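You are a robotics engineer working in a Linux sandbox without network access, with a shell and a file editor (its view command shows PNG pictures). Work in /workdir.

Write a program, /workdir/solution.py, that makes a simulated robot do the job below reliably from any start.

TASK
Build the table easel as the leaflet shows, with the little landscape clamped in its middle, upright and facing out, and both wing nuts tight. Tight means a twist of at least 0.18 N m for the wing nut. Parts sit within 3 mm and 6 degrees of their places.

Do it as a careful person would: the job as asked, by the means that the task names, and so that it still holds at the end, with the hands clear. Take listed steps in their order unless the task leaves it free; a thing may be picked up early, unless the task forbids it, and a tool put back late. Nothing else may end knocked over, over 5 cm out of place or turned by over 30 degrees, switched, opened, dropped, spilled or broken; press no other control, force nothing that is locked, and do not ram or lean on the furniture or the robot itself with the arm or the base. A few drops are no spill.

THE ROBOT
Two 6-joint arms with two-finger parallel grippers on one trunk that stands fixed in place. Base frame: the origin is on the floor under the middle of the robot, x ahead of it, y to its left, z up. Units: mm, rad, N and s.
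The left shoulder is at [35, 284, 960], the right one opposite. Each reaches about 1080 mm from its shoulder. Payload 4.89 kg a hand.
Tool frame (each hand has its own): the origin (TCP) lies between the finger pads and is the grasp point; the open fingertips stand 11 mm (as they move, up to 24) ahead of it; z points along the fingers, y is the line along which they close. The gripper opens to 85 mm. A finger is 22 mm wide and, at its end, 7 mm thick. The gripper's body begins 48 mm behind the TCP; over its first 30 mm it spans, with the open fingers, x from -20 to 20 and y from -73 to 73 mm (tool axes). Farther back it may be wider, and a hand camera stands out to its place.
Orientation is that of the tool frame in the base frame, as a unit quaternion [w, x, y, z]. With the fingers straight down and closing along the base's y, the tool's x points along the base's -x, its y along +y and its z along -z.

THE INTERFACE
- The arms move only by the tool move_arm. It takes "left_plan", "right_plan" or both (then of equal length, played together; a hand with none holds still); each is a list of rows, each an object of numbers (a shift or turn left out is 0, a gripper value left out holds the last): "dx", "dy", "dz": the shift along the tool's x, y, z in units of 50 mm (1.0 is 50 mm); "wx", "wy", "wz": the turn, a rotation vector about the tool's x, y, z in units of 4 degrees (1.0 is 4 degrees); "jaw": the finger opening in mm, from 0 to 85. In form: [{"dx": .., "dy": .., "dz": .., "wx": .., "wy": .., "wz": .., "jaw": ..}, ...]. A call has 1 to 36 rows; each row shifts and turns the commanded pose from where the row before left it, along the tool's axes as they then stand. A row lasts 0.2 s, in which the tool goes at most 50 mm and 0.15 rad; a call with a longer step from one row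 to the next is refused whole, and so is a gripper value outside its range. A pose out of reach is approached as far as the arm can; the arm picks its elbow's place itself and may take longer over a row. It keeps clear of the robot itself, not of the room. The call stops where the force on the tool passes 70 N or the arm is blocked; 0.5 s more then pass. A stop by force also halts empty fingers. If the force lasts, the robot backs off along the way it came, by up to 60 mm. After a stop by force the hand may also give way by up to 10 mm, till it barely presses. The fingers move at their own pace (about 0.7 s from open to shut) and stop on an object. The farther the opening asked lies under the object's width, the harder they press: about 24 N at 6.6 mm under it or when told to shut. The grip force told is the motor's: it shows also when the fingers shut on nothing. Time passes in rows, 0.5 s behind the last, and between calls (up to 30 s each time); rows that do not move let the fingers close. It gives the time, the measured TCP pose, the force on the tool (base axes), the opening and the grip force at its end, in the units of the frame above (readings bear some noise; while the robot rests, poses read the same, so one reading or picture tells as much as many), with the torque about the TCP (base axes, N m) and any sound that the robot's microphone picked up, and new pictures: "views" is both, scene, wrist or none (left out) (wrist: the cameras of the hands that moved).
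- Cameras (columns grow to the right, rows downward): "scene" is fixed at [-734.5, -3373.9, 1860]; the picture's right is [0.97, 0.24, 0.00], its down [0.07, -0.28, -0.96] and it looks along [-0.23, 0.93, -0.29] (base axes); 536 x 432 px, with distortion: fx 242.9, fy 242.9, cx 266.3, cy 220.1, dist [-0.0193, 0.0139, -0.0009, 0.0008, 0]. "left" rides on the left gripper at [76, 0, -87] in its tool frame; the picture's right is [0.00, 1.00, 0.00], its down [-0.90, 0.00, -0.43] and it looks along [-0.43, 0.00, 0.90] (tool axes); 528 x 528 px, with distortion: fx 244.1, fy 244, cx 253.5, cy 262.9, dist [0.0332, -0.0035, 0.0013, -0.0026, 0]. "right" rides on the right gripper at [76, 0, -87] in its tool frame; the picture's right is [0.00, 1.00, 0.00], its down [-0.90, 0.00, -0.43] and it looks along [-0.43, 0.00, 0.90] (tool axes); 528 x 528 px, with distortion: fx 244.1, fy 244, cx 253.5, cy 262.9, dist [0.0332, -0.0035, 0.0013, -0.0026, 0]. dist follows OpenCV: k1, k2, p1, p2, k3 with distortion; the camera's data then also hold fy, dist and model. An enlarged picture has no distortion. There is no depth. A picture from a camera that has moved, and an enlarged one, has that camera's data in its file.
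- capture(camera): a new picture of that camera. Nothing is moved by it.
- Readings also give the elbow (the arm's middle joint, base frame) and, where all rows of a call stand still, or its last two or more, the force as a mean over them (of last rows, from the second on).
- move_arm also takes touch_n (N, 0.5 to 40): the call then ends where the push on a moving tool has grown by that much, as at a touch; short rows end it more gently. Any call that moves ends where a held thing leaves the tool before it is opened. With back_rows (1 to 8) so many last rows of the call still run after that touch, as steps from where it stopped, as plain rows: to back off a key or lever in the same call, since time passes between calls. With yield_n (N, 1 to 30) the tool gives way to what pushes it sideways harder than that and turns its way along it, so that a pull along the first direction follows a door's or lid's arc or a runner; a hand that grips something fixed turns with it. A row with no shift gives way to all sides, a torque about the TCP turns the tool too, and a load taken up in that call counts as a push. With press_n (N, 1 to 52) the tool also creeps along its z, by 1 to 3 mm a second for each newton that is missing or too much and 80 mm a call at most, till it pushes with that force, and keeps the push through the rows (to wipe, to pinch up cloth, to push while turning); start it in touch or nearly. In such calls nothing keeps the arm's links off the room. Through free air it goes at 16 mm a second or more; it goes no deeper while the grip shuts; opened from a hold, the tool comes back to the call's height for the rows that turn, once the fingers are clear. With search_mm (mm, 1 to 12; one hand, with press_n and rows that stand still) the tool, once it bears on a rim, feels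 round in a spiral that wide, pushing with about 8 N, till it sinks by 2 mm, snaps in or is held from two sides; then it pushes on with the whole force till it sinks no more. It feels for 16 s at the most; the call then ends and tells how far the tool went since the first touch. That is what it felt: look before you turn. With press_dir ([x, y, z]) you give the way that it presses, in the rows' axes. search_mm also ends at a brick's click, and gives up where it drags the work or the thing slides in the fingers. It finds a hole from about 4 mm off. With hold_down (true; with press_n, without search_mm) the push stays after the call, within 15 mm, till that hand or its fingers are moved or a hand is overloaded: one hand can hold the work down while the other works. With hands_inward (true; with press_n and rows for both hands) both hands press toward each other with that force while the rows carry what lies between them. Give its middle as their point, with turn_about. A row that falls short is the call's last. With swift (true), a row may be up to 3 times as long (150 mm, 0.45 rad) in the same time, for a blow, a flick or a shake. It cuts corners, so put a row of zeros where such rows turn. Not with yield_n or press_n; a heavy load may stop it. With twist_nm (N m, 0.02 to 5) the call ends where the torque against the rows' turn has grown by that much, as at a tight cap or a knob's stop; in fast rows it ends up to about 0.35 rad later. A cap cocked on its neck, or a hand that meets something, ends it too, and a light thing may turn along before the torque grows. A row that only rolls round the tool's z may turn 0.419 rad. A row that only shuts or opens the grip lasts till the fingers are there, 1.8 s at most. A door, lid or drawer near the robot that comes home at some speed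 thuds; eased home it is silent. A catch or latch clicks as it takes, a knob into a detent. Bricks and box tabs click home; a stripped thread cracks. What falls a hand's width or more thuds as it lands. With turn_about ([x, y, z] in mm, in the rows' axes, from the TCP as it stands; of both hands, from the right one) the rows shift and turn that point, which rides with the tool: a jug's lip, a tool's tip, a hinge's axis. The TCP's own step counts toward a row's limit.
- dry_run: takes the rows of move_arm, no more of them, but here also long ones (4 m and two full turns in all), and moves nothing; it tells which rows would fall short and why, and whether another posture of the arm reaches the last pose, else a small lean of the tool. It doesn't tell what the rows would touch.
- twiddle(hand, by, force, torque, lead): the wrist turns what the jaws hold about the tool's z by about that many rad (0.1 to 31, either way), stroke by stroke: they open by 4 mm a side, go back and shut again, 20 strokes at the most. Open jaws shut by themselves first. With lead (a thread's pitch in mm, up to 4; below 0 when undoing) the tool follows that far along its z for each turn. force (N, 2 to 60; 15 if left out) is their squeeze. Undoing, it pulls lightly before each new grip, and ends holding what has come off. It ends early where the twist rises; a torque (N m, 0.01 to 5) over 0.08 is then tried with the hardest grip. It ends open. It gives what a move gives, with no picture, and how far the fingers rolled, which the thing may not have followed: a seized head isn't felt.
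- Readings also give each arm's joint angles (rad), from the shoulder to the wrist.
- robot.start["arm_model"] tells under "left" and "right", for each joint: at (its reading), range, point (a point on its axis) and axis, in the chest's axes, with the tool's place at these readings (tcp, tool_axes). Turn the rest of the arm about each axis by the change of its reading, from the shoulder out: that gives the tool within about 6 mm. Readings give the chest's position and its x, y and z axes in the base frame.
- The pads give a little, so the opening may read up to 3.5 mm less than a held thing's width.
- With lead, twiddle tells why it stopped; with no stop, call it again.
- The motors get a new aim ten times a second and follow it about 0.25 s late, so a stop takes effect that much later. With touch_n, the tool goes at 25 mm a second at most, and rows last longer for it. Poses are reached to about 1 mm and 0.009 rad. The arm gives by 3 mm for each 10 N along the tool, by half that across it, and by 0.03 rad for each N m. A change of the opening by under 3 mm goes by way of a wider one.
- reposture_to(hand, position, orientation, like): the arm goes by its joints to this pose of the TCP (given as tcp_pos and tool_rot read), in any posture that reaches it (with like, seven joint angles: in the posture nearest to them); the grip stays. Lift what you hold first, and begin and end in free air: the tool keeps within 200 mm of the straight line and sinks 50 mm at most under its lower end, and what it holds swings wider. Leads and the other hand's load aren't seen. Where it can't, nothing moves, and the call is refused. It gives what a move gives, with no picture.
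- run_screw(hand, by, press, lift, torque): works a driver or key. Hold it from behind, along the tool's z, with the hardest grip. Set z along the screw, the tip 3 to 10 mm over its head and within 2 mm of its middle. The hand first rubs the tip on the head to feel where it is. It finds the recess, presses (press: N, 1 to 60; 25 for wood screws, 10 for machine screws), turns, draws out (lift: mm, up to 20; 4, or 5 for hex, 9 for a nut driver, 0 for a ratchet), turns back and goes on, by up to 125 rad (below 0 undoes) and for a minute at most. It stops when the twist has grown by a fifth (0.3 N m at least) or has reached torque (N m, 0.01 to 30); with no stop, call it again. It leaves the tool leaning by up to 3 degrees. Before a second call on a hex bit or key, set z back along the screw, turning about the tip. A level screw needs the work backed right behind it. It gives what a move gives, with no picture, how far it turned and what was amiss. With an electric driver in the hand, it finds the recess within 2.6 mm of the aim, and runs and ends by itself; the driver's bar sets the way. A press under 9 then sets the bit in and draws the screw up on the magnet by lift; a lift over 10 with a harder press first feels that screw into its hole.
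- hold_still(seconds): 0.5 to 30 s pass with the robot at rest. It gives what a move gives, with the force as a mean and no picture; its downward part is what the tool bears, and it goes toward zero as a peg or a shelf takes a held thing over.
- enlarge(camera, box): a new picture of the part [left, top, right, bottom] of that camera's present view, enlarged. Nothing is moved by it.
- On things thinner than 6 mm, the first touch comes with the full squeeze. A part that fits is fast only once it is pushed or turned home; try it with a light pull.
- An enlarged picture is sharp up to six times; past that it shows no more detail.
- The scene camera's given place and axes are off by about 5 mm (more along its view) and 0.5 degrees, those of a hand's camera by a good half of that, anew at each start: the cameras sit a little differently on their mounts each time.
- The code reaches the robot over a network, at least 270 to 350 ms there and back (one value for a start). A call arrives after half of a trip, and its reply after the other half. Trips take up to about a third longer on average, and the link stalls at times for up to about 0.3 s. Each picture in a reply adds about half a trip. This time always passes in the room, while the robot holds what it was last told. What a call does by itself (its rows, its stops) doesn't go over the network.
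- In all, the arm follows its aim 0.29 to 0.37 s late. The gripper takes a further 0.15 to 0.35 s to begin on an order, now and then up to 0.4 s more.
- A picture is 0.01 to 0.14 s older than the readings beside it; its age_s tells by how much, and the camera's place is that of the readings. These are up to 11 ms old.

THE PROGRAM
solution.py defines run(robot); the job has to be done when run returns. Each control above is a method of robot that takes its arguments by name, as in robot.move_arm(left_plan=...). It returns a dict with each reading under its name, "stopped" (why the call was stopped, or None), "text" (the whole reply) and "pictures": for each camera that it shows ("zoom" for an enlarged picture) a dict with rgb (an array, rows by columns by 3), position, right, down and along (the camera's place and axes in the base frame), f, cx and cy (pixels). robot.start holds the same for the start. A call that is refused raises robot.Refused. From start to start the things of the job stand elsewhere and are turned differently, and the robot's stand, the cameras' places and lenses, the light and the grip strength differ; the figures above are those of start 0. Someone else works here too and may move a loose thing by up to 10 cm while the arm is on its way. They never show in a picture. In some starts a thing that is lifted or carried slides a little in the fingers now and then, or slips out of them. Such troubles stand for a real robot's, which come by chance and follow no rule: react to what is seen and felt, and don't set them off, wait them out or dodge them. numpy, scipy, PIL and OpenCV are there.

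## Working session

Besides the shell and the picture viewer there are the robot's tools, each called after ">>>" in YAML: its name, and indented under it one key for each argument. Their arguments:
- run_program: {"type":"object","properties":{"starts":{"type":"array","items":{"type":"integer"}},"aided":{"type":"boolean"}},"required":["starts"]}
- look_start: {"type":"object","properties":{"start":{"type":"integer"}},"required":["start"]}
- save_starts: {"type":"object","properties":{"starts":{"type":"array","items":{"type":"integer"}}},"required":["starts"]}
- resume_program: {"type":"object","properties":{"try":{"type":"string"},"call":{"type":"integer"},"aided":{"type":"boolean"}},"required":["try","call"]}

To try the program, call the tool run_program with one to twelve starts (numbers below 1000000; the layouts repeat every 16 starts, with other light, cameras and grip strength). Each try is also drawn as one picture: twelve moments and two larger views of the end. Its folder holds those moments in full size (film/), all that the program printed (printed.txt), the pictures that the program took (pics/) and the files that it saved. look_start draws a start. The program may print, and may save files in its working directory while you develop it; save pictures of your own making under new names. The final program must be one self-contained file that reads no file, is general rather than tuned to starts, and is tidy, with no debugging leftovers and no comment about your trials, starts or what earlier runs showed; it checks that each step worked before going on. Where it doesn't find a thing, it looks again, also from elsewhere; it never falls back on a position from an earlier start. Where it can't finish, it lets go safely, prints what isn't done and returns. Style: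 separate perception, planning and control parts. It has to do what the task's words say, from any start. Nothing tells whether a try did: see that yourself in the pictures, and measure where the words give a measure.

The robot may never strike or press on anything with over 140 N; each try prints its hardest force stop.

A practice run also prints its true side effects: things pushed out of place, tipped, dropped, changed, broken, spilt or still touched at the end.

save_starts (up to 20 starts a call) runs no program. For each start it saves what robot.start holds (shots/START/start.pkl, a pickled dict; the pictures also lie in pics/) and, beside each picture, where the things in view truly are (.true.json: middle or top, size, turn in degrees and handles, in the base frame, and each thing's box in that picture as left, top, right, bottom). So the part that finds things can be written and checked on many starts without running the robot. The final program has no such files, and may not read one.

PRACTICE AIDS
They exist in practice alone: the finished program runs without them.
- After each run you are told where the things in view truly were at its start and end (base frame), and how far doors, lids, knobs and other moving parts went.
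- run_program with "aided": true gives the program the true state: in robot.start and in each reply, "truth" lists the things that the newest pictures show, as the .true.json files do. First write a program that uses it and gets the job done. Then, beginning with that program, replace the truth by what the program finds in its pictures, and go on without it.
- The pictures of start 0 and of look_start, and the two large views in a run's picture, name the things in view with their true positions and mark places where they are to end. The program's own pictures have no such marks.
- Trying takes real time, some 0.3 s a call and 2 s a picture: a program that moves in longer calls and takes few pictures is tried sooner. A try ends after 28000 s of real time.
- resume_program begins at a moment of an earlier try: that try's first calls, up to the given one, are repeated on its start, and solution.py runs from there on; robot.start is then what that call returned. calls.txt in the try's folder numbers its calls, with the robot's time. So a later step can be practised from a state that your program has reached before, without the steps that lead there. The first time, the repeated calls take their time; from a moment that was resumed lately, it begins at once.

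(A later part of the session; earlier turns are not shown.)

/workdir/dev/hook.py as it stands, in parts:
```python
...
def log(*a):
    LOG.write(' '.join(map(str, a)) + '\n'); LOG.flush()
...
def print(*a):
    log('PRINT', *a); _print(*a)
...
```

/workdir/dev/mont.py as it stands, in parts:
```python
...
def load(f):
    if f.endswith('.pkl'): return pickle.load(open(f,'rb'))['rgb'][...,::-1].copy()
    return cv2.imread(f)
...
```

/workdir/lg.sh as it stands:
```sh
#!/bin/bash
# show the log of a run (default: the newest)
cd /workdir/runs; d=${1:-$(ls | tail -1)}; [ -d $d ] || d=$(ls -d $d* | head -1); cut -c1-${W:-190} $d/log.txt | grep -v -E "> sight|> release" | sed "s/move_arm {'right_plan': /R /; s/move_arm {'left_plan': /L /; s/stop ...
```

```bash
cd /workdir; W=200 ./lg.sh 040_start108 > /tmp/l108.txt; n=$(grep -n "mount clamp" /tmp/l108.txt | head -1 | cut -d: -f1); sed -n "$((n-8)),$((n+75))p" /tmp/l108.txt | grep -v EXTRA
```

```text
 fit canvas moved [0. -0.7 -0.1 0.5 0. 0.1] agree 0.84 vs truth [-0.2 -0.4 0.4] yaw -0.0 tilt 1.3/2
 fit canvas moved [0.1 -0.7 -0.2 0.5 0. 0.1] agree 0.84 vs truth [-0.2 -0.4 0.3] yaw -0.0 tilt 1.3/2
 fit canvas moved [0.1 -0.7 -0.3 0.5 -0. 0.1] agree 0.84 vs truth [-0.2 -0.4 0.2] yaw -0.0 tilt 1.3/2
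 OFF canvas [0. -1. -0.2]
 truth base [689.0, 59.0, 741.0] yaw -41.0 tilt 0 foot 720.0
 truth landscape [675.0, 43.0, 862.0] yaw -41.0 tilt 2 foot 797.0
 #162 t502 L 18} tcp [627.6 -17.7 1041.4] F [0.5 0.4 -0.1] T [-1. -2. 0.] gap 32.4 
STATE 163
> mount clamp
< next_carry cpu 3 clamp right cost 2.1 slant 0 open 67 
> approach clamp
 #164 t512 L 24} tcp [350.4 425.4 1397.2] F [0.3 -0.2 -0.2] T [2. -2. -4.] gap 32.4 
 #165 t520 R 30} [67.0] tcp [867.4 -148.8 789.7] F [0. 0.2 -0.3] T [1. -1. 0.] gap 66.7 
 fit clamp moved [0.4 -0.7 1.1 0. 0. 0.1] agree 0.93 vs truth [-0.4 0.4 1. ] yaw -0.4 tilt 0.0/0
> grasp clamp
 #167 t522 R 1} tcp [867.6 -149. 781.3] F [0. 0. 0.4] T [-2. 2. -7.] gap 66.7 
 #168 t525 R 9, touch_n: 5.0} tcp [866.6 -150.3 745.2] F [-0.5 0.2 0.3] T [3. 1. 2.] gap 66.7 
 #169 t527 R 1} [0.0] tcp [866.6 -150.4 745.3] F [-0.2 -0.3 0.1] T [1. -2. -3.] gap 53.4 
 #170 t529 R 6} tcp [866.3 -150. 785.8] F [-0.7 0.6 -1.2] T [-1. -1. 4.] gap 53.4 
> insert
 #171 t538 R 33} tcp [654.2 20.3 1031.9] F [-0.1 0.7 -0.8] T [3. 0. 3.] gap 53.4 
 fit clamp moved [0.1 -0.9 -0. -0. 0.2 -0. ] agree 0.88 vs truth [-0. 0. 1.] yaw 0.4 tilt 0.2/0
 fit base moved [0.2 0.6 0.1 0. 0. -0. ] agree 0.80 vs truth [0.8 0.4 0.8] yaw -0.2 tilt 0.0/0
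 fit base moved [0.3 0.6 0.1 0. 0. -0. ] agree 0.80 vs truth [0.9 0.5 0.8] yaw -0.3 tilt 0.0/0
 fit canvas moved [-0.6 0.2 -0. 0.4 0.1 0.1] agree 0.80 vs truth [-0.2 0. 0.5] yaw 0.1 tilt 1.6/2
 fit upright moved [0. 0. -0. -0.5 0.1 0. ] agree 0.57 vs truth [0.2 0.4 -0.4] yaw -0.2 tilt 0.5/0
 fit upright moved [0. -0. 0. 0. 0. -0.] agree 0.00 vs truth [1.5 1.7 -0.4] yaw -0.2 tilt 0.0/0
 #174 t542 R 5} tcp [681.7 51. 1022.5] F [0.2 0. -0.9] T [1. -1. 1.] gap 53.4 
> enter
 #175 t549 R 35, touch_n: 3.0} tcp [683.2 50.9 995.4] F [0.1 -0.5 -0.4] T [6. -1. 2.] gap 52.6 row28: TOUCH 
> withdraw
 #176 t552 R 10, touch_n: 4.0} tcp [683.1 51.2 1022.7] F [0.5 0.8 -0.6] T [1. -3. -1.] gap 52.6 
 #177 t554 hold_still {seconds: 0.6} tcp [683.1 51.2 1022.6] F [0.5 0.9 -0.9] T [-2. 1. -1.] gap 52.6 
 #178 t556 R 8} tcp [654.2 19.7 1031.1] F [0.4 -0.3 -0.2] T [-3. 1. -2.] gap 52.6 
 fit clamp moved [-0. 0. 0.1 0. 0.6 -0. ] agree 0.86 vs truth [0. 0.6 1.5] yaw 0.4 tilt 0.7/1
 fit base moved [-0.2 0.2 0.1 0. 0. -0. ] agree 0.82 vs truth [0.9 0.7 0.9] yaw -0.3 tilt 0.0/0
 fit base moved [-0.2 0.3 0.1 0. 0. -0. ] agree 0.82 vs truth [0.9 0.8 0.9] yaw -0.3 tilt 0.0/0
 fit canvas moved [-0.1 -0. -0. -0. 0. -0. ] agree 0.88 vs truth [-0.2 0.4 0.6] yaw 0.0 tilt 1.6/2
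 fit upright moved [0. 0. -0. -0.5 0.1 0.1] agree 0.73 vs truth [0.2 0.6 -0.4] yaw -0.2 tilt 0.6/0
 fit upright moved [0. -0. 0. 0. 0. -0.] agree 0.00 vs truth [1.5 2. -0.4] yaw -0.3 tilt 0.0/0
 #181 t561 R 5} tcp [682.6 51.5 1022.2] F [0.3 -0.3 -0.6] T [-1. -2. -2.] gap 52.6 
> enter
 #182 t568 R 35, touch_n: 3.0} tcp [683. 51.5 996.7] F [0.5 -0.8 1.1] T [5. 7. -3.] gap 52.6 row28: TOUCH 
> withdraw
 #183 t570 R 9, touch_n: 4.0} tcp [682.6 51.4 1022.6] F [0.7 -0.1 -0.4] T [1. -3. -3.] gap 52.6 
 #184 t572 hold_still {seconds: 0.6} tcp [682.6 51.4 1022.5] F [0.1 0.2 -0.5] T [-3. 0. -1.] gap 52.6 
 #185 t574 R 8} tcp [654.1 20.6 1031.3] F [-0.2 1.3 -0.9] T [1. 4. -1.] gap 52.6 
 fit clamp moved [-0.3 -0.1 -2.6 -0. 2.7 -0. ] agree 0.85 vs truth [-0.9 0.1 1.5] yaw 0.4 tilt 2.8/3
 fit clamp moved [-0.4 0. -3. -0. 3.1 0. ] agree 0.83 vs truth [-0.9 0.2 1.1] yaw 0.5 tilt 3.1/3
 fit base moved [0.1 -0.3 0.1 0. 0. 0. ] agree 0.81 vs truth [0.7 0.4 0.9] yaw -0.3 tilt 0.0/0
 fit base moved [0.1 -0.4 0.1 0. 0. 0. ] agree 0.81 vs truth [0.7 0.4 1. ] yaw -0.3 tilt 0.0/0
 fit canvas moved [-0. 0. -0. 0. 0. -0.] agree 0.81 vs truth [-0.3 0.1 0.6] yaw 0.0 tilt 1.6/2
 fit upright moved [0. 0. -0. -0.5 0.1 -0. ] agree 0.72 vs truth [0.1 0.4 -0.3] yaw -0.3 tilt 0.5/0
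 fit upright moved [0. 0. 0. 0. 0. -0.] agree 0.00 vs truth [1.4 1.7 -0.3] yaw -0.3 tilt 0.0/0
 #188 t580 R 5} tcp [680.9 51.2 1025.9] F [-0.7 0.3 -1. ] T [-1. -1. 1.] gap 52.6 
> enter
 #189 t586 R 35, touch_n: 3.0} tcp [681.4 51.8 998.3] F [0.1 0.5 -0.6] T [1. -3. -2.] gap 52.6 row28: TOUCH 
> withdraw
 #190 t589 R 10, touch_n: 4.0} tcp [680.9 51.7 1026.2] F [0.2 0.3 -1.2] T [-1. 2. -1.] gap 52.6 
 #191 t591 hold_still {seconds: 0.6} tcp [680.9 51.6 1026. ] F [0. 0.1 -0.7] T [-4. 4. 1.] gap 52.6 
 #192 t593 R 8} tcp [652.7 19.9 1035.5] F [-0.1 -0.7 0.6] T [1. -1. -1.] gap 52.6 
 fit clamp moved [-0.1 -0. 0.1 -0. 1. 0. ] agree 0.81 vs truth [-0.3 0.4 1.7] yaw -0.5 tilt 1.3/1
 fit base moved [0. 0.2 0. 0. 0. 0. ] agree 0.79 vs truth [0.9 0.6 1. ] yaw -0.2 tilt 0.0/0
 fit base moved [0. 0.3 0. 0. 0. 0. ] agree 0.79 vs truth [0.9 0.6 1. ] yaw -0.2 tilt 0.0/0
 fit canvas moved [-0.1 0.1 -0. -0. 0. 0.1] agree 0.80 vs truth [-0.2 0.4 0.7] yaw 0.1 tilt 1.6/2
 fit upright moved [-0. 0. -0. -0.5 0.1 -0. ] agree 0.69 vs truth [0.3 0.5 -0.3] yaw -0.3 tilt 0.5/0
 fit upright moved [0. 0. 0. 0. 0. 0.] agree 0.00 vs truth [1.5 1.8 -0.3] yaw -0.2 tilt 0.0/0
 #195 t598 R 5} tcp [682.1 51.9 1025.5] F [0.7 0.2 -0.9] T [-1. 0. 2.] gap 52.6 
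> enter
 #196 t605 R 35, touch_n: 3.0} tcp [682.7 51.8 998.6] F [0. -0.6 0.6] T [2. 5. 1.] gap 52.6 row29: TOUCH 
> withdraw
 #197 t608 R 10, touch_n: 4.0} tcp [682.2 52.5 1025.6] F [-0.7 0.4 -0.9] T [2. 0. -1.] gap 52.6 
 #198 t609 hold_still {seconds: 0.6} tcp [682.2 52.5 1025.7] F [0.4 0. -1.2] T [1. -2. -1.] gap 52.6 
 #199 t612 R 8} tcp [653.6 21.1 1034.7] F [0.1 0.8 -0.7] T [-2. 0. -4.] gap 52.6 
 fit clamp moved [-0.2 -0. -0. -0. 0.3 0. ] agree 0.82 vs truth [-0.8 0.1 0.9] yaw 0.4 tilt 0.4/0
 fit base moved [-0.2 -0.1 0. 0. 0. -0. ] agree 0.78 vs truth [0.7 0.7 1. ] yaw -0.2 tilt 0.0/0
 fit base moved [-0.2 -0.1 0. 0. 0. -0. ] agree 0.78 vs truth [0.7 0.7 1. ] yaw -0.2 tilt 0.0/0
 fit canvas moved [0.1 -0. -0. -0.1 -0. -0. ] agree 0.88 vs truth [-0.3 0.5 0.7] yaw 0.1 tilt 1.5/2
```

View /workdir/pics/t.png

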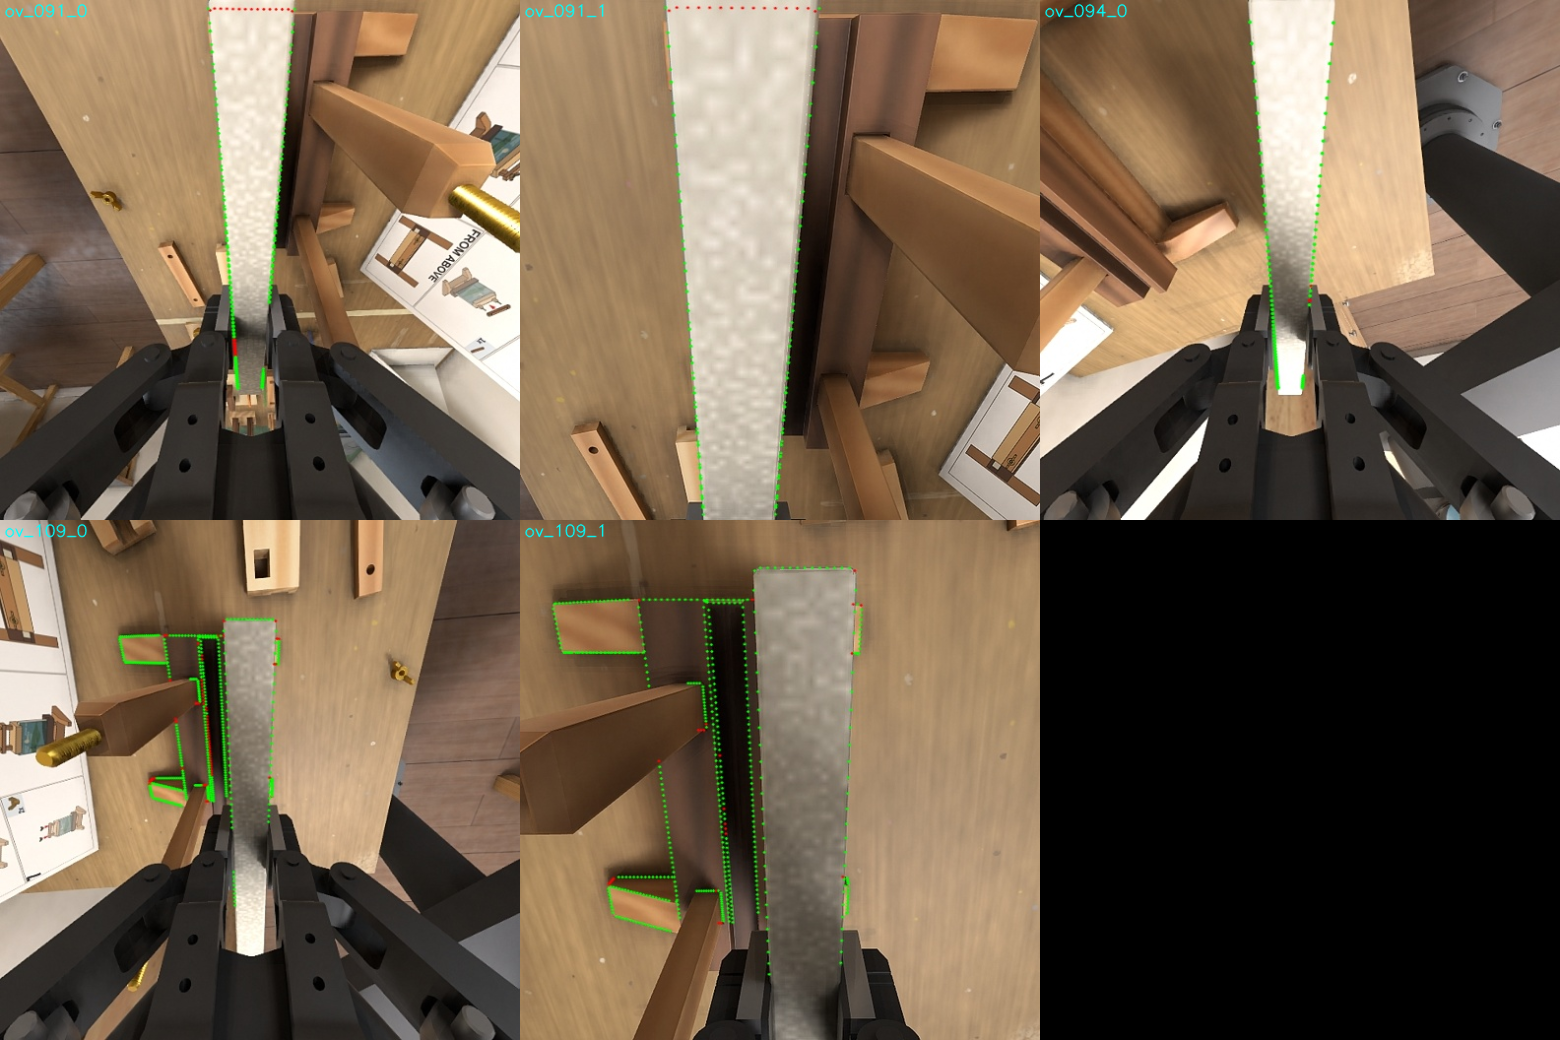

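```bash
cd /workdir; n=$(grep -n "mount clamp" /tmp/l108.txt | head -1 | cut -d: -f1); sed -n "$((n+76)),$((n+175))p" /tmp/l108.txt | grep -v EXTRA | grep -v "fit base" | cut -c1-140
```

```text
 fit upright moved [-0. 0. -0. -0.5 0.1 -0.1] agree 0.72 vs truth [0.1 0.6 -0.3] yaw -0.3 tilt 0.5/0
 fit upright moved [0. -0. 0. 0. 0. -0.] agree 0.00 vs truth [1.3 1.9 -0.2] yaw -0.2 tilt 0.0/0
 #202 t616 R 5} tcp [681.6 53.5 1025.3] F [-0.1 0.2 -1.9] T [-2. 0. -4.] gap 52.6 
> enter
 #203 t623 R 35, touch_n: 3.0} tcp [682.3 53. 998.9] F [0. -0.5 1.3] T [5. 9. -1.] gap 52.6 row27: TOUCH 
> withdraw
 #204 t626 R 9, touch_n: 4.0} tcp [682. 53.3 1026.1] F [0.1 -0.5 -0.5] T [1. -2. -1.] gap 52.6 
 #205 t627 hold_still {seconds: 0.6} tcp [681.9 53.2 1025.9] F [-0.7 0. 0.3] T [2. -4. 0.] gap 52.6 
 #206 t630 R 8} tcp [654.7 22.4 1035.4] F [0.2 0.2 -1. ] T [0. -1. 1.] gap 52.6 
 fit clamp moved [0.1 -0. -2.7 -0. -0. -0. ] agree 0.86 vs truth [-0.3 0.4 1.8] yaw -0.1 tilt 0.2/0
 fit clamp moved [0. -0. -2.9 -0. 0.1 0. ] agree 0.86 vs truth [-0.3 0.4 1.6] yaw -0.1 tilt 0.3/0
 fit canvas moved [0. -0.1 -0. -0. -0. -0. ] agree 0.87 vs truth [-0.3 0.4 0.7] yaw 0.0 tilt 1.5/2
 fit upright moved [-0. 0. -0. -0.5 0.1 -0. ] agree 0.64 vs truth [0.1 0.6 -0.2] yaw -0.3 tilt 0.5/0
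 fit upright moved [-0. -0. 0. 0. -0. 0.] agree 0.00 vs truth [1.3 1.9 -0.2] yaw -0.2 tilt 0.0/0
 #209 t635 R 5} tcp [679.9 53.6 1029.1] F [0.4 0.4 -1.4] T [1. -3. 1.] gap 52.6 
> enter
 #210 t641 R 35, touch_n: 3.0} tcp [681. 53.3 1001.6] F [0.1 0.4 0.9] T [1. 4. -4.] gap 52.6 row28: TOUCH 
> withdraw
 #211 t644 R 10, touch_n: 4.0} tcp [680.6 53.4 1028.5] F [-0.7 -0.6 -1. ] T [-2. -1. -2.] gap 52.6 
 #212 t646 hold_still {seconds: 0.6} tcp [680.6 53.4 1028.4] F [0.9 0. -0.2] T [-1. 2. -2.] gap 52.6 
 #213 t648 R 8} tcp [651.9 21.8 1037.7] F [-0.5 -0.2 -0.7] T [2. 0. 2.] gap 52.6 
PRINT the clamp does not go in
> insert
 #214 t650 R 3} tcp [655. 22. 1037.7] F [0.1 0. -0.7] T [0. 4. 1.] gap 52.6 
 fit clamp moved [-0. 0. -0.1 0. 0. -0. ] agree 0.87 vs truth [-0.1 -0.2 0.5] yaw -0.1 tilt 0.3/0
 fit canvas moved [0. 0. -0. -0. 0. 0.] agree 0.85 vs truth [-0.1 0.3 0.7] yaw 0.0 tilt 1.5/2
 fit upright moved [-0. 0. -0. -0.6 0.1 -0. ] agree 0.53 vs truth [0.1 0.4 -0.3] yaw -0.3 tilt 0.6/0
 fit upright moved [0. 0. 0. 0. 0. 0.] agree 0.00 vs truth [1.4 1.7 -0.3] yaw -0.2 tilt 0.0/0
 #217 t655 R 5} tcp [680.4 52.8 1028.7] F [-0.1 -0.1 -1.4] T [2. -1. -1.] gap 52.6 
> enter
 #218 t663 R 35, touch_n: 3.0} tcp [681.1 52.4 989.7] F [0.1 1. -0.6] T [-1. 1. 5.] gap 52.6 
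> lower
 #219 t666 R 12, touch_n: 8.0} tcp [680.8 51.9 954.9] F [-1. -0.7 -0.9] T [-1. 1. 5.] gap 52.6 
 #220 t669 R 9, touch_n: 5.0} tcp [680.8 51.8 951.8] F [-0.5 -0.4 1.3] T [-6. -4. 3.] gap 52.6 row8: TOUCH 
> leave
 #221 t670 R 1} [67.0] tcp [680.8 51.9 951.8] F [0.1 0.5 -0.5] T [-2. -3. -1.] gap 67.2 
 #222 t673 R 6} tcp [678.2 55.2 996.1] F [-0.5 -0.2 -0.9] T [2. -4. 0.] gap 67.2 
 fit clamp moved [0.3 -0.2 0.2 0.1 0.1 0.4] agree 0.90 vs truth [-0.5 0.5 0.4] yaw -0.1 tilt 0.1/0
 fit clamp moved [0.4 -0.2 0.6 0.1 0. 0.4] agree 0.90 vs truth [-0.4 0.5 0.8] yaw -0.1 tilt 0.1/0
 fit clamp moved [0.4 -0.2 0.7 0.1 0. 0.4] agree 0.88 vs truth [-0.4 0.4 0.9] yaw -0.1 tilt 0.1/0
 OFF clamp [-0.2 -1.5 0.2]
 truth base [689.0, 59.0, 741.0] yaw -41.0 tilt 0 foot 720.0
 truth clamp [682.0, 50.0, 933.0] yaw -42.0 tilt 0 foot 921.0
STATE 223
> mount rail
< next_carry cpu 4 rail right cost 0.0 slant 0 open 40 
> approach rail
 #224 t687 R 36} [40.0] tcp [761.1 -219.2 807.8] F [-0.2 -0.5 -0.3] T [0. 2. 1.] gap 40.4 
 #225 t688 R 1} tcp [763. -220.6 790.6] F [0.3 -0.3 -0.4] T [3. 1. 1.] gap 40.4 
 fit rail moved [-1.1 0.1 0.3 0. 0. 0.2] agree 0.91 vs truth [1.4 -0.1 0.1] yaw 0.4 tilt 0.0/0
> grasp rail
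 #227 t690 R 1} tcp [763.1 -220.6 781.5] F [-0.6 -0.2 0. ] T [0. -3. -1.] gap 40.4 
 #228 t693 R 9, touch_n: 5.0} tcp [763.4 -221.4 745.1] F [-0.5 -0.4 -0.9] T [0. -1. 0.] gap 40.4 
 #229 t694 R 1} [0.0] tcp [763.4 -221.4 745.2] F [0. 0.3 0.8] T [-2. 4. -1.] gap 23.7 
 #230 t696 R 5} tcp [763.3 -221.4 784.9] F [-0.7 0.9 -0.3] T [-2. 0. 1.] gap 23.7 
> insert
 #231 t705 R 36} tcp [667.9 -6.6 1164.3] F [0.4 0.1 0.1] T [1. 1. 0.] gap 23.7 
 #232 t708 R 12} tcp [674.1 41.4 1033.1] F [0.7 -0.2 -0.7] T [-1. 1. 4.] gap 23.7 
 fit rail moved [-0.3 -0.8 0.6 -0. 0.5 -0. ] agree 0.85 vs truth [-0.7 0.1 0.9] yaw -0.2 tilt 0.5/1
 fit clamp moved [0.3 0.2 0. -0. 0. 0.1] agree 0.85 vs truth [0.2 0.4 0.4] yaw -0.0 tilt 0.1/0
 fit upright moved [0. 0. -0. -0.2 0.2 -0. ] agree 0.63 vs truth [0.5 1.2 0.7] yaw -0.2 tilt 0.3/0
 fit upright moved [0. 0. -0. -0. 0. -0.] agree 0.00 vs truth [0.6 0.7 0.7] yaw -0.2 tilt 0.0/0
 #235 t713 R 3} tcp [688.9 59.9 1023.3] F [0.6 1.1 -0.5] T [-2. -2. -2.] gap 23.7 
> enter
 #236 t715 R 10, touch_n: 3.0} tcp [689.1 60.6 1018.1] F [0.4 0.6 0.4] T [1. 8. 1.] gap 23.7 row7: TOUCH 
> withdraw
 #237 t716 R 2} tcp [689.2 60.7 1023.2] F [-0.4 0.1 0. ] T [-1. 1. 0.] gap 23.7 
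 #238 t718 hold_still {seconds: 0.6} tcp [689.2 60.7 1023.1] F [-0.6 -0.2 -0.4] T [-1. 1. -4.] gap 23.7 
 #239 t720 R 5} tcp [673.3 43. 1032.3] F [0.2 0.1 -0.6] T [-5. 0. 3.] gap 23.7 
 fit rail moved [0.1 -0.1 0.2 -0. -0. -0. ] agree 0.89 vs truth [-0.5 0.3 1.1] yaw 0.1 tilt 0.2/1
 fit clamp moved [-0.1 -0.1 -0. 0. -0. 0.1] agree 0.85 vs truth [-0.2 0.2 0.4] yaw 0.0 tilt 0.1/0
 fit upright moved [0. 0. -0. -0.3 0.1 0. ] agree 0.70 vs truth [0.2 0.7 -0.4] yaw -0.2 tilt 0.4/0
 fit upright moved [0. 0. 0. -0.1 0. -0. ] agree 0.17 vs truth [0.5 0.7 0.6] yaw -0.2 tilt 0.1/0
 #242 t724 R 3} tcp [689.2 60.1 1023.3] F [0.8 0.6 -0.8] T [-2. 1. 0.] gap 23.7 
> enter
 #243 t726 R 10, touch_n: 3.0} tcp [689.2 59.7 1017.6] F [0.6 0.6 -0.3] T [-1. 0. 0.] gap 23.7 row8: TOUCH 
> withdraw
 #244 t728 R 2} tcp [689. 59.6 1023.4] F [0.6 -0.6 -0.2] T [0. -2. 0.] gap 23.7 
 #245 t729 hold_still {seconds: 0.6} tcp [689. 59.6 1023.3] F [-0.4 -0.1 0.2] T [3. -3. 1.] gap 23.7 
 #246 t731 R 5} tcp [673.4 42.2 1031. ] F [-0.7 -1.5 -0.3] T [-3. 1. 3.] gap 23.7 
 fit rail moved [0. -0. 0.1 -0. 0.3 0. ] agree 0.86 vs truth [-0.4 0.5 1. ] yaw 0.1 tilt 0.5/1
 fit clamp moved [0. 0.1 0. -0. -0. 0.2] agree 0.87 vs truth [0.1 0.5 0.3] yaw 0.2 tilt 0.1/0
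 fit upright moved [0. 0. -0. -0.4 0.1 -0. ] agree 0.71 vs truth [0.3 0.6 0.6] yaw -0.2 tilt 0.4/0
 fit upright moved [0. 0. -0. -0.2 0.2 -0. ] agree 0.00 vs truth [1. 0.7 0.6] yaw -0.2 tilt 0.2/0
 #249 t735 R 3} tcp [687.9 58.6 1021.6] F [0.4 0.2 -1. ] T [1. 0. 2.] gap 23.7 
```

```bash
cd /workdir; cat > dev/cnt.py <<'E'
import sys,re,glob
for d in sorted(glob.glob('/workdir/runs/%s*'%sys.argv[1])):
    out=[];cur=None
    for l in open(d+'/log.txt'):
        if l.startswith('> mount'): cur=[l.split()[2][:4],0,0,'']; out.append(cur)
        if cur is None: continue
        if l.startswith('> sight'): cur[1]+=1
        if l.startswith('> grasp'): cur[2]+=1
        m=re.search(r'next_carry.*slant (\d+)',l)
        if m: cur[3]+='/'+m.group(1)
    print(d[-12:],' '.join(f'{k}:{g}g{s}s{sl if k=="canv" else ""}' for k,s,g,sl in out))
E
python3 dev/cnt.py 040; python3 dev/cnt.py 034;  python3 dev/cnt.py 026
```

```text
040_start101 upri:1g1s upri:1g1s ledg:1g1s canv:2g1s/15/0 clam:1g1s rail:1g1s nut:1g1s nut:2g1s
040_start102 upri:1g1s upri:1g1s ledg:1g1s canv:3g2s/15/0 clam:1g1s rail:1g1s nut:1g1s nut:2g1s
040_start104 upri:1g1s upri:2g1s ledg:1g2s canv:1g1s/0 clam:1g1s rail:1g1s nut:1g1s nut:1g1s
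040_start105 upri:1g1s upri:1g1s ledg:1g1s canv:2g2s/30/0 clam:1g1s rail:1g1s nut:1g1s nut:1g1s
040_start107 upri:1g1s upri:2g1s ledg:2g3s canv:1g1s/0 clam:1g1s rail:1g1s nut:1g1s nut:1g1s
040_start108 upri:1g2s upri:1g1s ledg:1g1s canv:3g1s/30/0 clam:1g7s rail:1g3s nut:1g1s nut:2g1s
040_start109 upri:1g1s upri:1g1s ledg:1g1s canv:2g1s/30/0 clam:2g1s rail:1g1s nut:1g1s nut:3g1s
040_start110 upri:1g1s upri:1g1s ledg:2g1s canv:1g2s/0 clam:1g1s rail:3g1s nut:1g1s nut:2g1s
040_start111 upri:1g1s upri:2g1s ledg:2g1s canv:2g2s/0 clam:1g2s rail:1g1s nut:1g1s nut:2g1s
040_start112 upri:1g2s upri:1g1s ledg:1g1s canv:1g1s/15/15 clam:1g1s rail:1g1s nut:1g1s nut:2g1s
040_start113 upri:1g1s upri:1g1s ledg:1g1s canv:1g1s/0 clam:1g1s rail:1g1s nut:1g1s nut:1g1s
040_start115 upri:2g1s upri:1g1s ledg:2g1s canv:1g1s/0 clam:1g1s rail:1g1s nut:1g1s nut:1g1s
034_start103 upri:1g1s upri:2g1s ledg:1g1s canv:2g2s/15/15/1 clam:1g1s rail:2g5s nut:1g1s nut:1g1s
034_start106 upri:1g4s
034_start114 upri:1g1s upri:2g1s ledg:2g1s canv:2g2s/0/1 clam:1g1s rail:1g2s nut:1g1s nut:1g1s
034_start121 upri:1g1s upri:1g1s ledg:2g1s canv:1g0s/30
s/026_start0 upri:1g2s upri:1g1s ledg:1g1s canv:1g1s/15 clam:1g1s rail:4g1s nut:2g1s nut:2g1s
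s/026_start1 upri:1g1s upri:0g0s
/026_start10 upri:1g1s upri:1g1s ledg:1g1s canv:2g1s/15/0/0 clam:3g1s
/026_start11 upri:1g1s upri:3g1s ledg:2g1s canv:1g2s/0/0 clam:1g1s
/026_start13 upri:1g1s upri:1g1s ledg:1g1s canv:2g3s/30/0 clam:1g1s rail:1g1s nut:1g1s nut:1g1s
s/026_start3 upri:1g1s upri:1g1s ledg:5g1s canv:1g1s/0 clam:1g1s rail:1g1s nut:2g9s nut:0g0s
s/026_start4 upri:1g1s upri:1g1s ledg:1g1s canv:2g1s/15 clam:1g1s rail:1g1s nut:1g1s nut:2g1s
s/026_start5 upri:1g1s upri:1g1s ledg:1g3s canv:2g1s/30/0 clam:1g1s rail:1g1s nut:1g1s nut:4g1s
s/026_start6 upri:1g1s upri:1g1s ledg:1g1s canv:1g1s/15 clam:1g1s rail:1g1s nut:1g1s nut:2g10s
s/026_start7 upri:1g1s upri:1g1s ledg:1g1s canv:1g1s/15 clam:1g1s rail:1g1s nut:1g4s nut:1g1s
s/026_start8 upri:1g1s upri:2g7s ledg:1g1s canv:1g1s/0/0 clam:1g1s rail:1g1s nut:1g1s nut:1g1s
s/026_start9 upri:1g1s upri:1g1s ledg:1g1s canv:2g1s/30/30/0 clam:1g1s rail:1g1s nut:1g1s nut:1g1s
```

```bash
cd /workdir; W=200 ./lg.sh 040_start109 > /tmp/l109.txt; n=$(grep -n "mount clamp" /tmp/l109.txt | head -1 | cut -d: -f1); sed -n "$((n)),$((n+32))p" /tmp/l109.txt | grep -v EXTRA | cut -c1-150; grep -n -B3 -A3 "TWIST 0.06" /tmp/l109.txt | cut -c1-150
```

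```text
> mount clamp
< next_carry cpu 2 clamp right cost 2.2 slant 0 open 67 
> approach clamp
 #116 t372 R 16} [67.0] tcp [825.6 -160.9 789.9] F [0.4 0.2 -0.5] T [1. -2. -2.] gap 67.3 
 fit clamp moved [1.2 -1.2 0.4 0. 0. 0. ] agree 0.97 vs truth [0.9 -1.8 0.9] yaw 0.4 tilt 0.0/0
> grasp clamp
 #118 t374 R 1} tcp [825. -162.2 780.8] F [-0.1 -0.1 -0.3] T [-2. 3. 3.] gap 67.3 
 #119 t376 R 9, touch_n: 5.0} tcp [825.6 -162.9 760.6] F [0.7 0.5 2.1] T [-8. 3. -3.] gap 67.3 row8: TOUCH 
 #120 t378 R 1} [67.0] tcp [825.6 -162.9 760.7] F [0.1 0.1 1. ] T [-5. 3. 2.] gap 67.3 
 #121 t380 R 4} tcp [826. -161.3 790.4] F [-0.5 -1.1 -0.8] T [-1. 2. 0.] gap 67.3 
PRINT the fingers missed the clamp
< next_carry cpu 2 clamp right cost 2.2 slant 0 open 67 
> approach clamp
 #122 t384 R 3} [67.0] tcp [825.8 -163.4 791.2] F [-0.9 1.1 0.2] T [-2. 1. 0.] gap 67.3 
 fit clamp moved [-0. -5.6 -0. 0. 0. 1. ] agree 0.27 vs truth [49.9 -37.7 0.9] yaw 1.4 tilt 0.0/0
> relocate clamp
 #124 t387 R 7} tcp [834.5 -178.6 968.8] F [-0.3 -0.5 0.8] T [-1. 1. -1.] gap 67.3 
 #126 t395 R 28} tcp [825.3 -244.1 943.3] F [-0.3 -0.2 -0.4] T [-1. -2. -1.] gap 67.3 
 fit clamp moved [-0. 0. 0. 0. 0. -0.] agree 0.00 vs truth [-58.8 167.1 201.3] yaw 77.4 tilt 0.0/0
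 fit clamp moved [-0.7 0.2 0. 0. 0. -0.5] agree 0.94 vs truth [1. -0.7 0.6] yaw 0.5 tilt 0.0/0
 fit clamp moved [-1.8 -0.5 0. 0. 0. 0. ] agree 0.35 vs truth [188.2 50.6 0.6] yaw 13.5 tilt 0.0/0
 fit clamp moved [-0.3 -0.7 0. 0. 0. -0.5] agree 0.32 vs truth [63.2 -64.1 0.6] yaw 0.5 tilt 0.0/0
 fit clamp moved [3.1 0.2 0. 0. 0. 1.2] agree 0.26 vs truth [91.1 18.4 0.6] yaw 89.7 tilt 0.0/0
 fit clamp moved [-0. -0.4 0. 0. 0. -0.7] agree 0.31 vs truth [183.6 -179.1 0.6] yaw 2.8 tilt 0.0/0
 fit clamp moved [-0.7 -0.7 0. 0. 0. -3.7] agree 0.23 vs truth [244.9 -93.7 0.6] yaw 2.3 tilt 0.0/0
 fit clamp moved [0.8 -0.2 0. 0. 0. -0.7] agree 0.51 vs truth [1. -0.7 0.6] yaw 0.3 tilt 0.0/0
 fit clamp moved [-2. 0.5 0. 0. 0. -0.3] agree 0.38 vs truth [185. 52.7 0.6] yaw 13.2 tilt 0.0/0
 fit clamp moved [0.2 1.1 0. 0. 0. -0.8] agree 0.20 vs truth [62.9 -64.5 0.6] yaw 0.2 tilt 0.0/0
 fit clamp moved [3.5 2.9 0. 0. 0. -1.9] agree 0.31 vs truth [88.3 11.7 0.6] yaw 86.6 tilt 0.0/0
 fit clamp moved [-0. 0.6 0. 0. 0. -1.3] agree 0.31 vs truth [183.5 -179.3 0.6] yaw 2.2 tilt 0.0/0
 fit clamp moved [0.4 0.4 0. 0. 0. -2.9] agree 0.23 vs truth [244.5 -93.8 0.6] yaw 3.1 tilt 0.0/0
430- #209 t651 R 1} [0.0] tcp [660.3 16.4 1014.7] F [-0.3 -1.8 -0.1] T [2. 1. 1.] gap 13.9 
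431- #210 t655 R 23, twist_nm: 0.2} tcp [660.2 16.2 1014.4] F [0.3 0.9 1.1] T [-3. -2. -13.] gap 13.9 row15: TWIST 
432- #211 t656 R 2} tcp [660.2 17. 1014.1] F [-0.9 0.4 8.2] T [5. 6. 11.] gap 13.9 
433: TWIST 0.06 height 0.2
434- #212 t658 R 9, twist_nm: 0.2} tcp [660. 17.2 1014.1] F [-0.1 0.9 1. ] T [1. 2. -12.] gap 13.9 row3: TWIST 
435- #213 t659 R 2} tcp [660.8 16.3 1013.8] F [-0.6 0.2 7.6] T [6. 0. 11.] gap 13.9 
436: TWIST 0.06 height 0.2
437- #214 t661 R 8, twist_nm: 0.2} tcp [660.4 16.8 1013.8] F [0.7 -0.8 0.5] T [-1. 0. -13.] gap 13.9 row3: TWIST 
438- #215 t662 R 2} tcp [660.6 16.7 1013.6] F [-0.8 -0.6 5.6] T [-1. -5. 21.] gap 13.9 
439- #216 t664 R 2} tcp [660.1 17.1 1013.6] F [-0.9 0. 6.1] T [11. 5. 53.] gap 14.3 
```

```bash
cd /workdir; for f in runs/0{2,3,4}*/log.txt; do if grep -q "PRINT.*slipped" $f; then echo "== $f"; grep -v -E "fit |EXTRA|truth" $f | grep -B4 "PRINT.*slipped" | grep -E "^  #|PRINT" | sed -E "s/move_arm \{'(right|left)_plan': //; s/F \[.*gap/gap/; s/stopped in //; s/\((right|left) hand\)//" | cut -c1-110; fi; done 2>/dev/null | head -190
```

```text
== runs/024_start14/log.txt
  #49 t191 1}  tcp [ 363.3 -346.   770. ] gap 27.8  
  #50 t194 10, 'touch_n': 5.0}  tcp [ 337.5 -348.4  745.4] gap 27.8  
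  #51 t196 1} [0.0] tcp [ 337.7 -348.4  745.6] gap 20.0  
  #52 t198 6}  tcp [ 338.8 -348.2  785.2] gap 0.0 row 6 : the held thing left the tool; the commanded pose is 
PRINT the upright slipped out of the fingers
== runs/024_start15/log.txt
  #98 t300 1} [0.0] tcp [ 490.1 -315.7  762.6] gap 6.7  
  #99 t302 6}  tcp [ 489.4 -315.7  803.1] gap 6.7  
  #100 t306 35}  tcp [ 561.  -389.6  931.9] gap 0.0 row 10 : the held thing left the tool; the commanded pose 
PRINT the ledge slipped out of the fingers
  #267 t750 1} [0.0] tcp [ 261.  -821.6  746.1] gap 14.9  
  #268 t752 6}  tcp [ 260.1 -821.2  786.7] gap 14.9  
  #269 t758 26}  tcp [ 462.6 -648.1 1014. ] gap 0.1 row 20 : the held thing left the tool; the commanded pose 
PRINT the nut slipped out of the fingers
== runs/024_start2/log.txt
  #187 t570 1}  tcp [ 435.2 -262.3  781.3] gap 67.1  
  #188 t573 9, 'touch_n': 5.0}  tcp [ 435.5 -262.1  745.9] gap 67.1  
  #189 t575 1} [0.0] tcp [ 435.6 -262.1  746. ] gap 52.9  
  #190 t578 6}  tcp [ 436.1 -262.4  785.5] gap 0.1 row 6 : the held thing left the tool; the commanded pose is
PRINT the clamp slipped out of the fingers
== runs/026_start0/log.txt
  #132 t386 1} [0.0] tcp [ 691.7 -293.   744.7] gap 24.2  
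  #133 t388 5}  tcp [ 691.4 -293.   785.3] gap 24.2  
  #134 t394 36}  tcp [ 783.2 -130.8  979.3] gap 0.0 row 23 : the held thing left the tool; the commanded pose 
PRINT the rail slipped out of the fingers
  #143 t414 1}  tcp [ 779.4 -163.5  781.4] gap 39.8  
  #144 t417 9, 'touch_n': 5.0}  tcp [ 779.9 -162.6  744.8] gap 39.8  
  #145 t419 1} [0.0] tcp [ 779.7 -161.5  745. ] gap 24.0  
  #146 t421 6}  tcp [ 780.  -163.3  783.5] gap 0.0 row 6 : the held thing left the tool; the commanded pose is
PRINT the rail slipped out of the fingers
  #155 t443 1}  tcp [ 780.2 -164.3  782. ] gap 39.9  
  #156 t446 10, 'touch_n': 5.0}  tcp [ 780.8 -162.3  745.9] gap 39.9  
  #157 t448 1} [0.0] tcp [ 780.7 -162.3  745.9] gap 24.1  
  #158 t450 6}  tcp [ 781.  -162.1  784.9] gap 0.0  
PRINT the rail slipped out of the fingers
== runs/026_start11/log.txt
  #52 t185 1}  tcp [ 380.4 -295.7  782.4] gap 36.1  
  #53 t188 10, 'touch_n': 5.0}  tcp [ 362.4 -297.6  748.3] gap 36.1  
  #54 t190 1} [0.0] tcp [ 362.4 -297.5  748.3] gap 19.9  
  #55 t193 5}  tcp [ 362.  -298.   788.2] gap 0.0 row 5 : the held thing left the tool; the commanded pose is 
PRINT the upright slipped out of the fingers
== runs/026_start3/log.txt
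  #99 t308 1} [0.0] tcp [ 421.3 -351.   761.6] gap 6.8  
  #100 t310 5}  tcp [ 422.7 -350.7  802. ] gap 6.8  
  #101 t314 35}  tcp [ 423.8 -351.3 1056.8] gap 0.1 row 13 : the held thing left the tool; the commanded pose 
PRINT the ledge slipped out of the fingers
== runs/026_start5/log.txt
  #286 t807 1} [0.0] tcp [ 526.8 -104.2  745.4] gap 14.6  
  #287 t809 5}  tcp [ 526.8 -104.   784.8] gap 14.6  
  #288 t812 20}  tcp [588.6 -56.6 920.5] gap 0.0 row 9 : the held thing left the tool; the commanded pose is n
PRINT the nut slipped out of the fingers
  #299 t837 1} [0.0] tcp [534.1 -99.3 745.4] gap 14.7  
  #300 t839 5}  tcp [533.  -99.  785.1] gap 14.7  
  #301 t841 36}  tcp [544.3 -91.9 846.8] gap 0.2 row 8 : the held thing left the tool; the commanded pose is n
PRINT the nut slipped out of the fingers
== runs/031_start11/log.txt
  #34 t135 1} [0.0] tcp [ 430.  -233.8  746. ] gap 19.9  
  #35 t137 5}  tcp [ 430.  -233.3  785.6] gap 19.9  
  #36 t141 36}  tcp [ 457.4 -300.2  822.2] gap 0.0 row 12 : the held thing left the tool; the commanded pose i
PRINT the upright slipped out of the fingers
  #70 t242 1} [0.0] tcp [ 363.  -296.3  749.1] gap 20.4  
  #71 t244 5}  tcp [ 363.2 -296.4  789.4] gap 20.4  
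  #72 t246 4}  tcp [ 384.5 -269.8  789.8] gap 0.0  
PRINT the upright slipped out of the fingers
== runs/033_start3/log.txt
  #78 t258 1} [0.0] tcp [ 341.4 -498.2  747.3] gap 52.6  
  #79 t261 6}  tcp [ 341.3 -497.1  787.4] gap 52.6  
  #80 t265 36}  tcp [ 341.7 -497.5  931.1] gap 0.0 row 8 : the held thing left the tool; the commanded pose is
PRINT the ledge slipped out of the fingers
== runs/034_start121/log.txt
  #79 t261 1} [0.0] tcp [ 528.3 -123.1  761.6] gap 6.8  
  #80 t263 5}  tcp [ 528.1 -123.2  802. ] gap 6.8  
  #81 t266 26}  tcp [ 529.7 -123.3  961.2] gap 0.3 row 9 : the held thing left the tool; the commanded pose is
PRINT the ledge slipped out of the fingers
  #109 t371 1} [0.0] tcp [927.8 -86.  855.1] gap 15.8  
  #110 t374 6}  tcp [928.2 -85.7 894.9] gap 15.8  
  #111 t382 35}  tcp [ 608.8  -75.8 1067. ] gap 0.0 row 29 : the held thing left the tool; the commanded pose 
PRINT the canvas slipped out of the fingers
== runs/036_start130/log.txt
  #103 t318 6}  tcp [ 338.6 -483.7  788. ] gap 52.7  
  #104 t328 36}  tcp [ 368.6 -356.   949.2] gap 52.7  
  #105 t336 36}  tcp [ 409.1 -261.5  859.2] gap 0.0 row 36 : the held thing left the tool; the commanded pose 
PRINT the ledge slipped out of the fingers
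== runs/040_start109/log.txt
  #223 t682 1} [0.0] tcp [ 751.8 -369.3  745.2] gap 14.8  
  #224 t685 5}  tcp [ 751.5 -369.8  785.5] gap 14.8  
  #225 t688 15}  tcp [ 597.7 -158.5  785.4] gap 0.0 row 13 : the held thing left the tool; the commanded pose 
PRINT the nut slipped out of the fingers
== runs/040_start110/log.txt
  #139 t426 1} [0.0] tcp [ 547.7 -733.8  744.8] gap 23.9  
  #140 t428 6}  tcp [ 548.6 -733.7  784.7] gap 23.9  
  #141 t431 36}  tcp [ 546.2 -713.4  849.8] gap 0.0 row 9 : the held thing left the tool; the commanded pose i
PRINT the rail slipped out of the fingers
== runs/040_start115/log.txt
  #31 t127 1} [0.0] tcp [ 373.6 -342.   743.5] gap 19.9  
  #32 t129 6}  tcp [ 373.9 -341.5  783.3] gap 19.9  
  #33 t133 26}  tcp [ 458.5 -378.4  832.4] gap 0.1 row 10 : the held thing left the tool; the commanded pose i
PRINT the upright slipped out of the fingers
```

```bash
cd /workdir; cat dev/q1.py; cat dev/r3.py | head -40; ls dev; for r in 036_start128 036_start130 036_start133 036_start140 034_start121 035_start1002; do echo $r; ls runs/$r/state_* 2>/dev/null | tail -2; tail -5 runs/$r/calls.txt | tr '\n' ';'; echo; done; python3 -c "
import json
print(json.load(open('shots/0/pics/000_right.true.json'))['things'][:3])"
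```

```text
from lib import *
run='035_start1002'
def V(n,op=20):
    f=glob.glob(f'/workdir/runs/{run}/pics/{n:03d}_*.png')[0]
    j=json.load(open(f[:-4]+'.json')); j['rgb']=np.array(Image.open(f).convert('RGB'))
    m=Mount.__new__(Mount); st=pickle.load(open('/workdir/shots/0/start.pkl','rb'))
    m0=Mount(pose_from_axes(st['arm_model']['right']['tool_axes'],st['right_tcp_pos']),st['pictures']['right'])
    return View(j,m0,op)
A=shift(691,38,720)@turn('z',-36); B=shift(701,49,720)@turn('z',-35)
ims=[]
for n in (106,117,131,141,152,159,164,174,175,182,184):
    v=V(n); out=[]
    for P in (A,B):
        p=fit_pose(SHAPES['base'],P,[v],sliding(SHAPES['base'],P,2,1,0.3))
        out.append((p[:2,3],round(agreement(SHAPES['base'],p,[v]),2)))
    print(n,out,'tool',v.tool[:3,3])
    if n in (141,159,174,175):
        for P in (A,B):
            im=draw(SHAPES['base'],P,v,[(SHAPES['ledge'],P@SEATS['ledge'][0])]); ims.append(draw(SHAPES['ledge'],P@SEATS['ledge'][0],v,im=im))
mont(ims,4,'/workdir/pics/t.png',440)
from r2 import *
def events():
    for f in sorted(glob.glob('/workdir/runs/0[23]*/log.txt')):
        run=f.split('/')[3]; txt=open(f).read()
        if 'RESULT dropped' in txt:
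            for kind,lo,hi,t in relocs(run): yield run,kind,lo,hi,t
        elif 'RESULT' in txt:
            for l in txt.split('\n'):
                w=l.split()
                if l.startswith('RESULT') and 'call' in w and '{' in l:
                    t=eval(l[l.index('{'):]); yield run,w[1],int(w[4])-4,int(w[4]),t
if __name__=='__main__':
  E=[e for e in events() if e[1] in sys.argv[1].split(',')]
  for run,kind,lo,hi,t in E[int(sys.argv[2])::int(sys.argv[3])]:
    b=offline_state(f'/workdir/runs/{run}/state_{hi}.pkl'); sc=b.scene; c=np.array(t['centre'])
    th=min(sc.of_kind(kind),key=lambda x:0 if x.pose is None else np.linalg.norm(x.middle-c)); th.pose=None
    V=calls_views(run,b,lo,hi); W=[v for v in V if not v.zoom][:2]; Z=[v for v in V if v.zoom][:2]; t0=time.time()
    def show(S): return [('%.2f'%l,round(np.linalg.norm((lambda q:(q.min(0)+q.max(0))/2)(apply(p,th.shape.corners))-c)),round(lean(p))) for l,p in S[:2]]
    print(run[1:3]+run[9:],hi,kind,'tilt',t['tilt'],'z',c[2],show(sc.suspects(th,W,np.r_[c[:2]+20,sc.table],240)),'| close',Z and show(sc.suspects(th,Z,np.r_[c[:2]+3,sc.table],48 if kind=='nut' else 140)),'%.0fs'%(time.time()-t0),flush=True)
base.py
c1.py
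c2.py
cfg.json
cnt.py
d1.py
d2.py
d3.py
d4.py
d5.py
d6.py
e1.py
e10.py
e11.py
e12.py
e13.py
e14.py
e2.py
e3.py
e4.py
e5.py
e6.py
e7.py
e8.py
e9.py
hook.py
kin0.py
lib.py
m1.py
m2.py
m2lib.py
m3.py
m4.py
measure.py
mont.py
n1.py
n2.py
ortho_dbg.py
p1.py
p2.py
p3.py
p4.py
p5.py
p6.py
p7.py
q1.py
q2.py
q3.py
q4.py
r1.py
r2.py
r3.py
r4.py
r5.py
r6.py
s1.py
s2.py
shapes_dev.py
smoke.py
t1.py
t2.py
tip.py
v1.py
w1.py
w2.py
x.py
036_start128
runs/036_start128/state_57.pkl
runs/036_start128/state_74.pkl
105 318.5 s capture;106 325.6 s move_arm;107 326.0 s capture;108 329.9 s move_arm;109 330.3 s capture;
036_start130
runs/036_start130/state_62.pkl
runs/036_start130/state_95.pkl
144 496.8 s move_arm;145 497.2 s capture;146 505.9 s move_arm;147 507.7 s move_arm;148 508.1 s capture;
036_start133
runs/036_start133/state_61.pkl
runs/036_start133/state_95.pkl
127 408.9 s capture;128 414.9 s move_arm;129 415.3 s capture;130 422.4 s move_arm;131 422.8 s capture;
036_start140
runs/036_start140/state_47.pkl
runs/036_start140/state_74.pkl
123 390.6 s move_arm;124 394.1 s move_arm;125 394.4 s capture;126 402.5 s move_arm;127 402.8 s capture;
034_start121
runs/034_start121/state_47.pkl
runs/034_start121/state_74.pkl
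344 1587.1 s move_arm;345 1587.5 s enlarge;346 1591.5 s move_arm;347 1591.9 s enlarge;348 1607.7 s move_arm;
035_start1002
379 1511.2 s move_arm;380 1511.5 s enlarge;381 1518.3 s move_arm;382 1518.7 s enlarge;383 1536.2 s move_arm;
[{'name': 'easel base', 'centre': [694.0, 40.0, 741.0], 'size': [208.0, 180.0, 42.0], 'yaw': -40.0, 'tilt': 0, 'foot_top_z': [720.0, 762.0], 'box': [407, 162, 531, 324]}, {'name': 'easel upright', 'centre': [537.0, 112.0, 727.0], 'size': [32.0, 14.0, 267.0], 'yaw': -49.0, 'tilt': 90, 'foot_top_z': [720.0, 734.0]}, {'name': 'easel upright', 'centre': [448.0, 138.0, 727.0], 'size': [32.0, 14.0, 267.0], 'yaw': -44.0, 'tilt': 90, 'foot_top_z': [720.0, 734.0]}]
```

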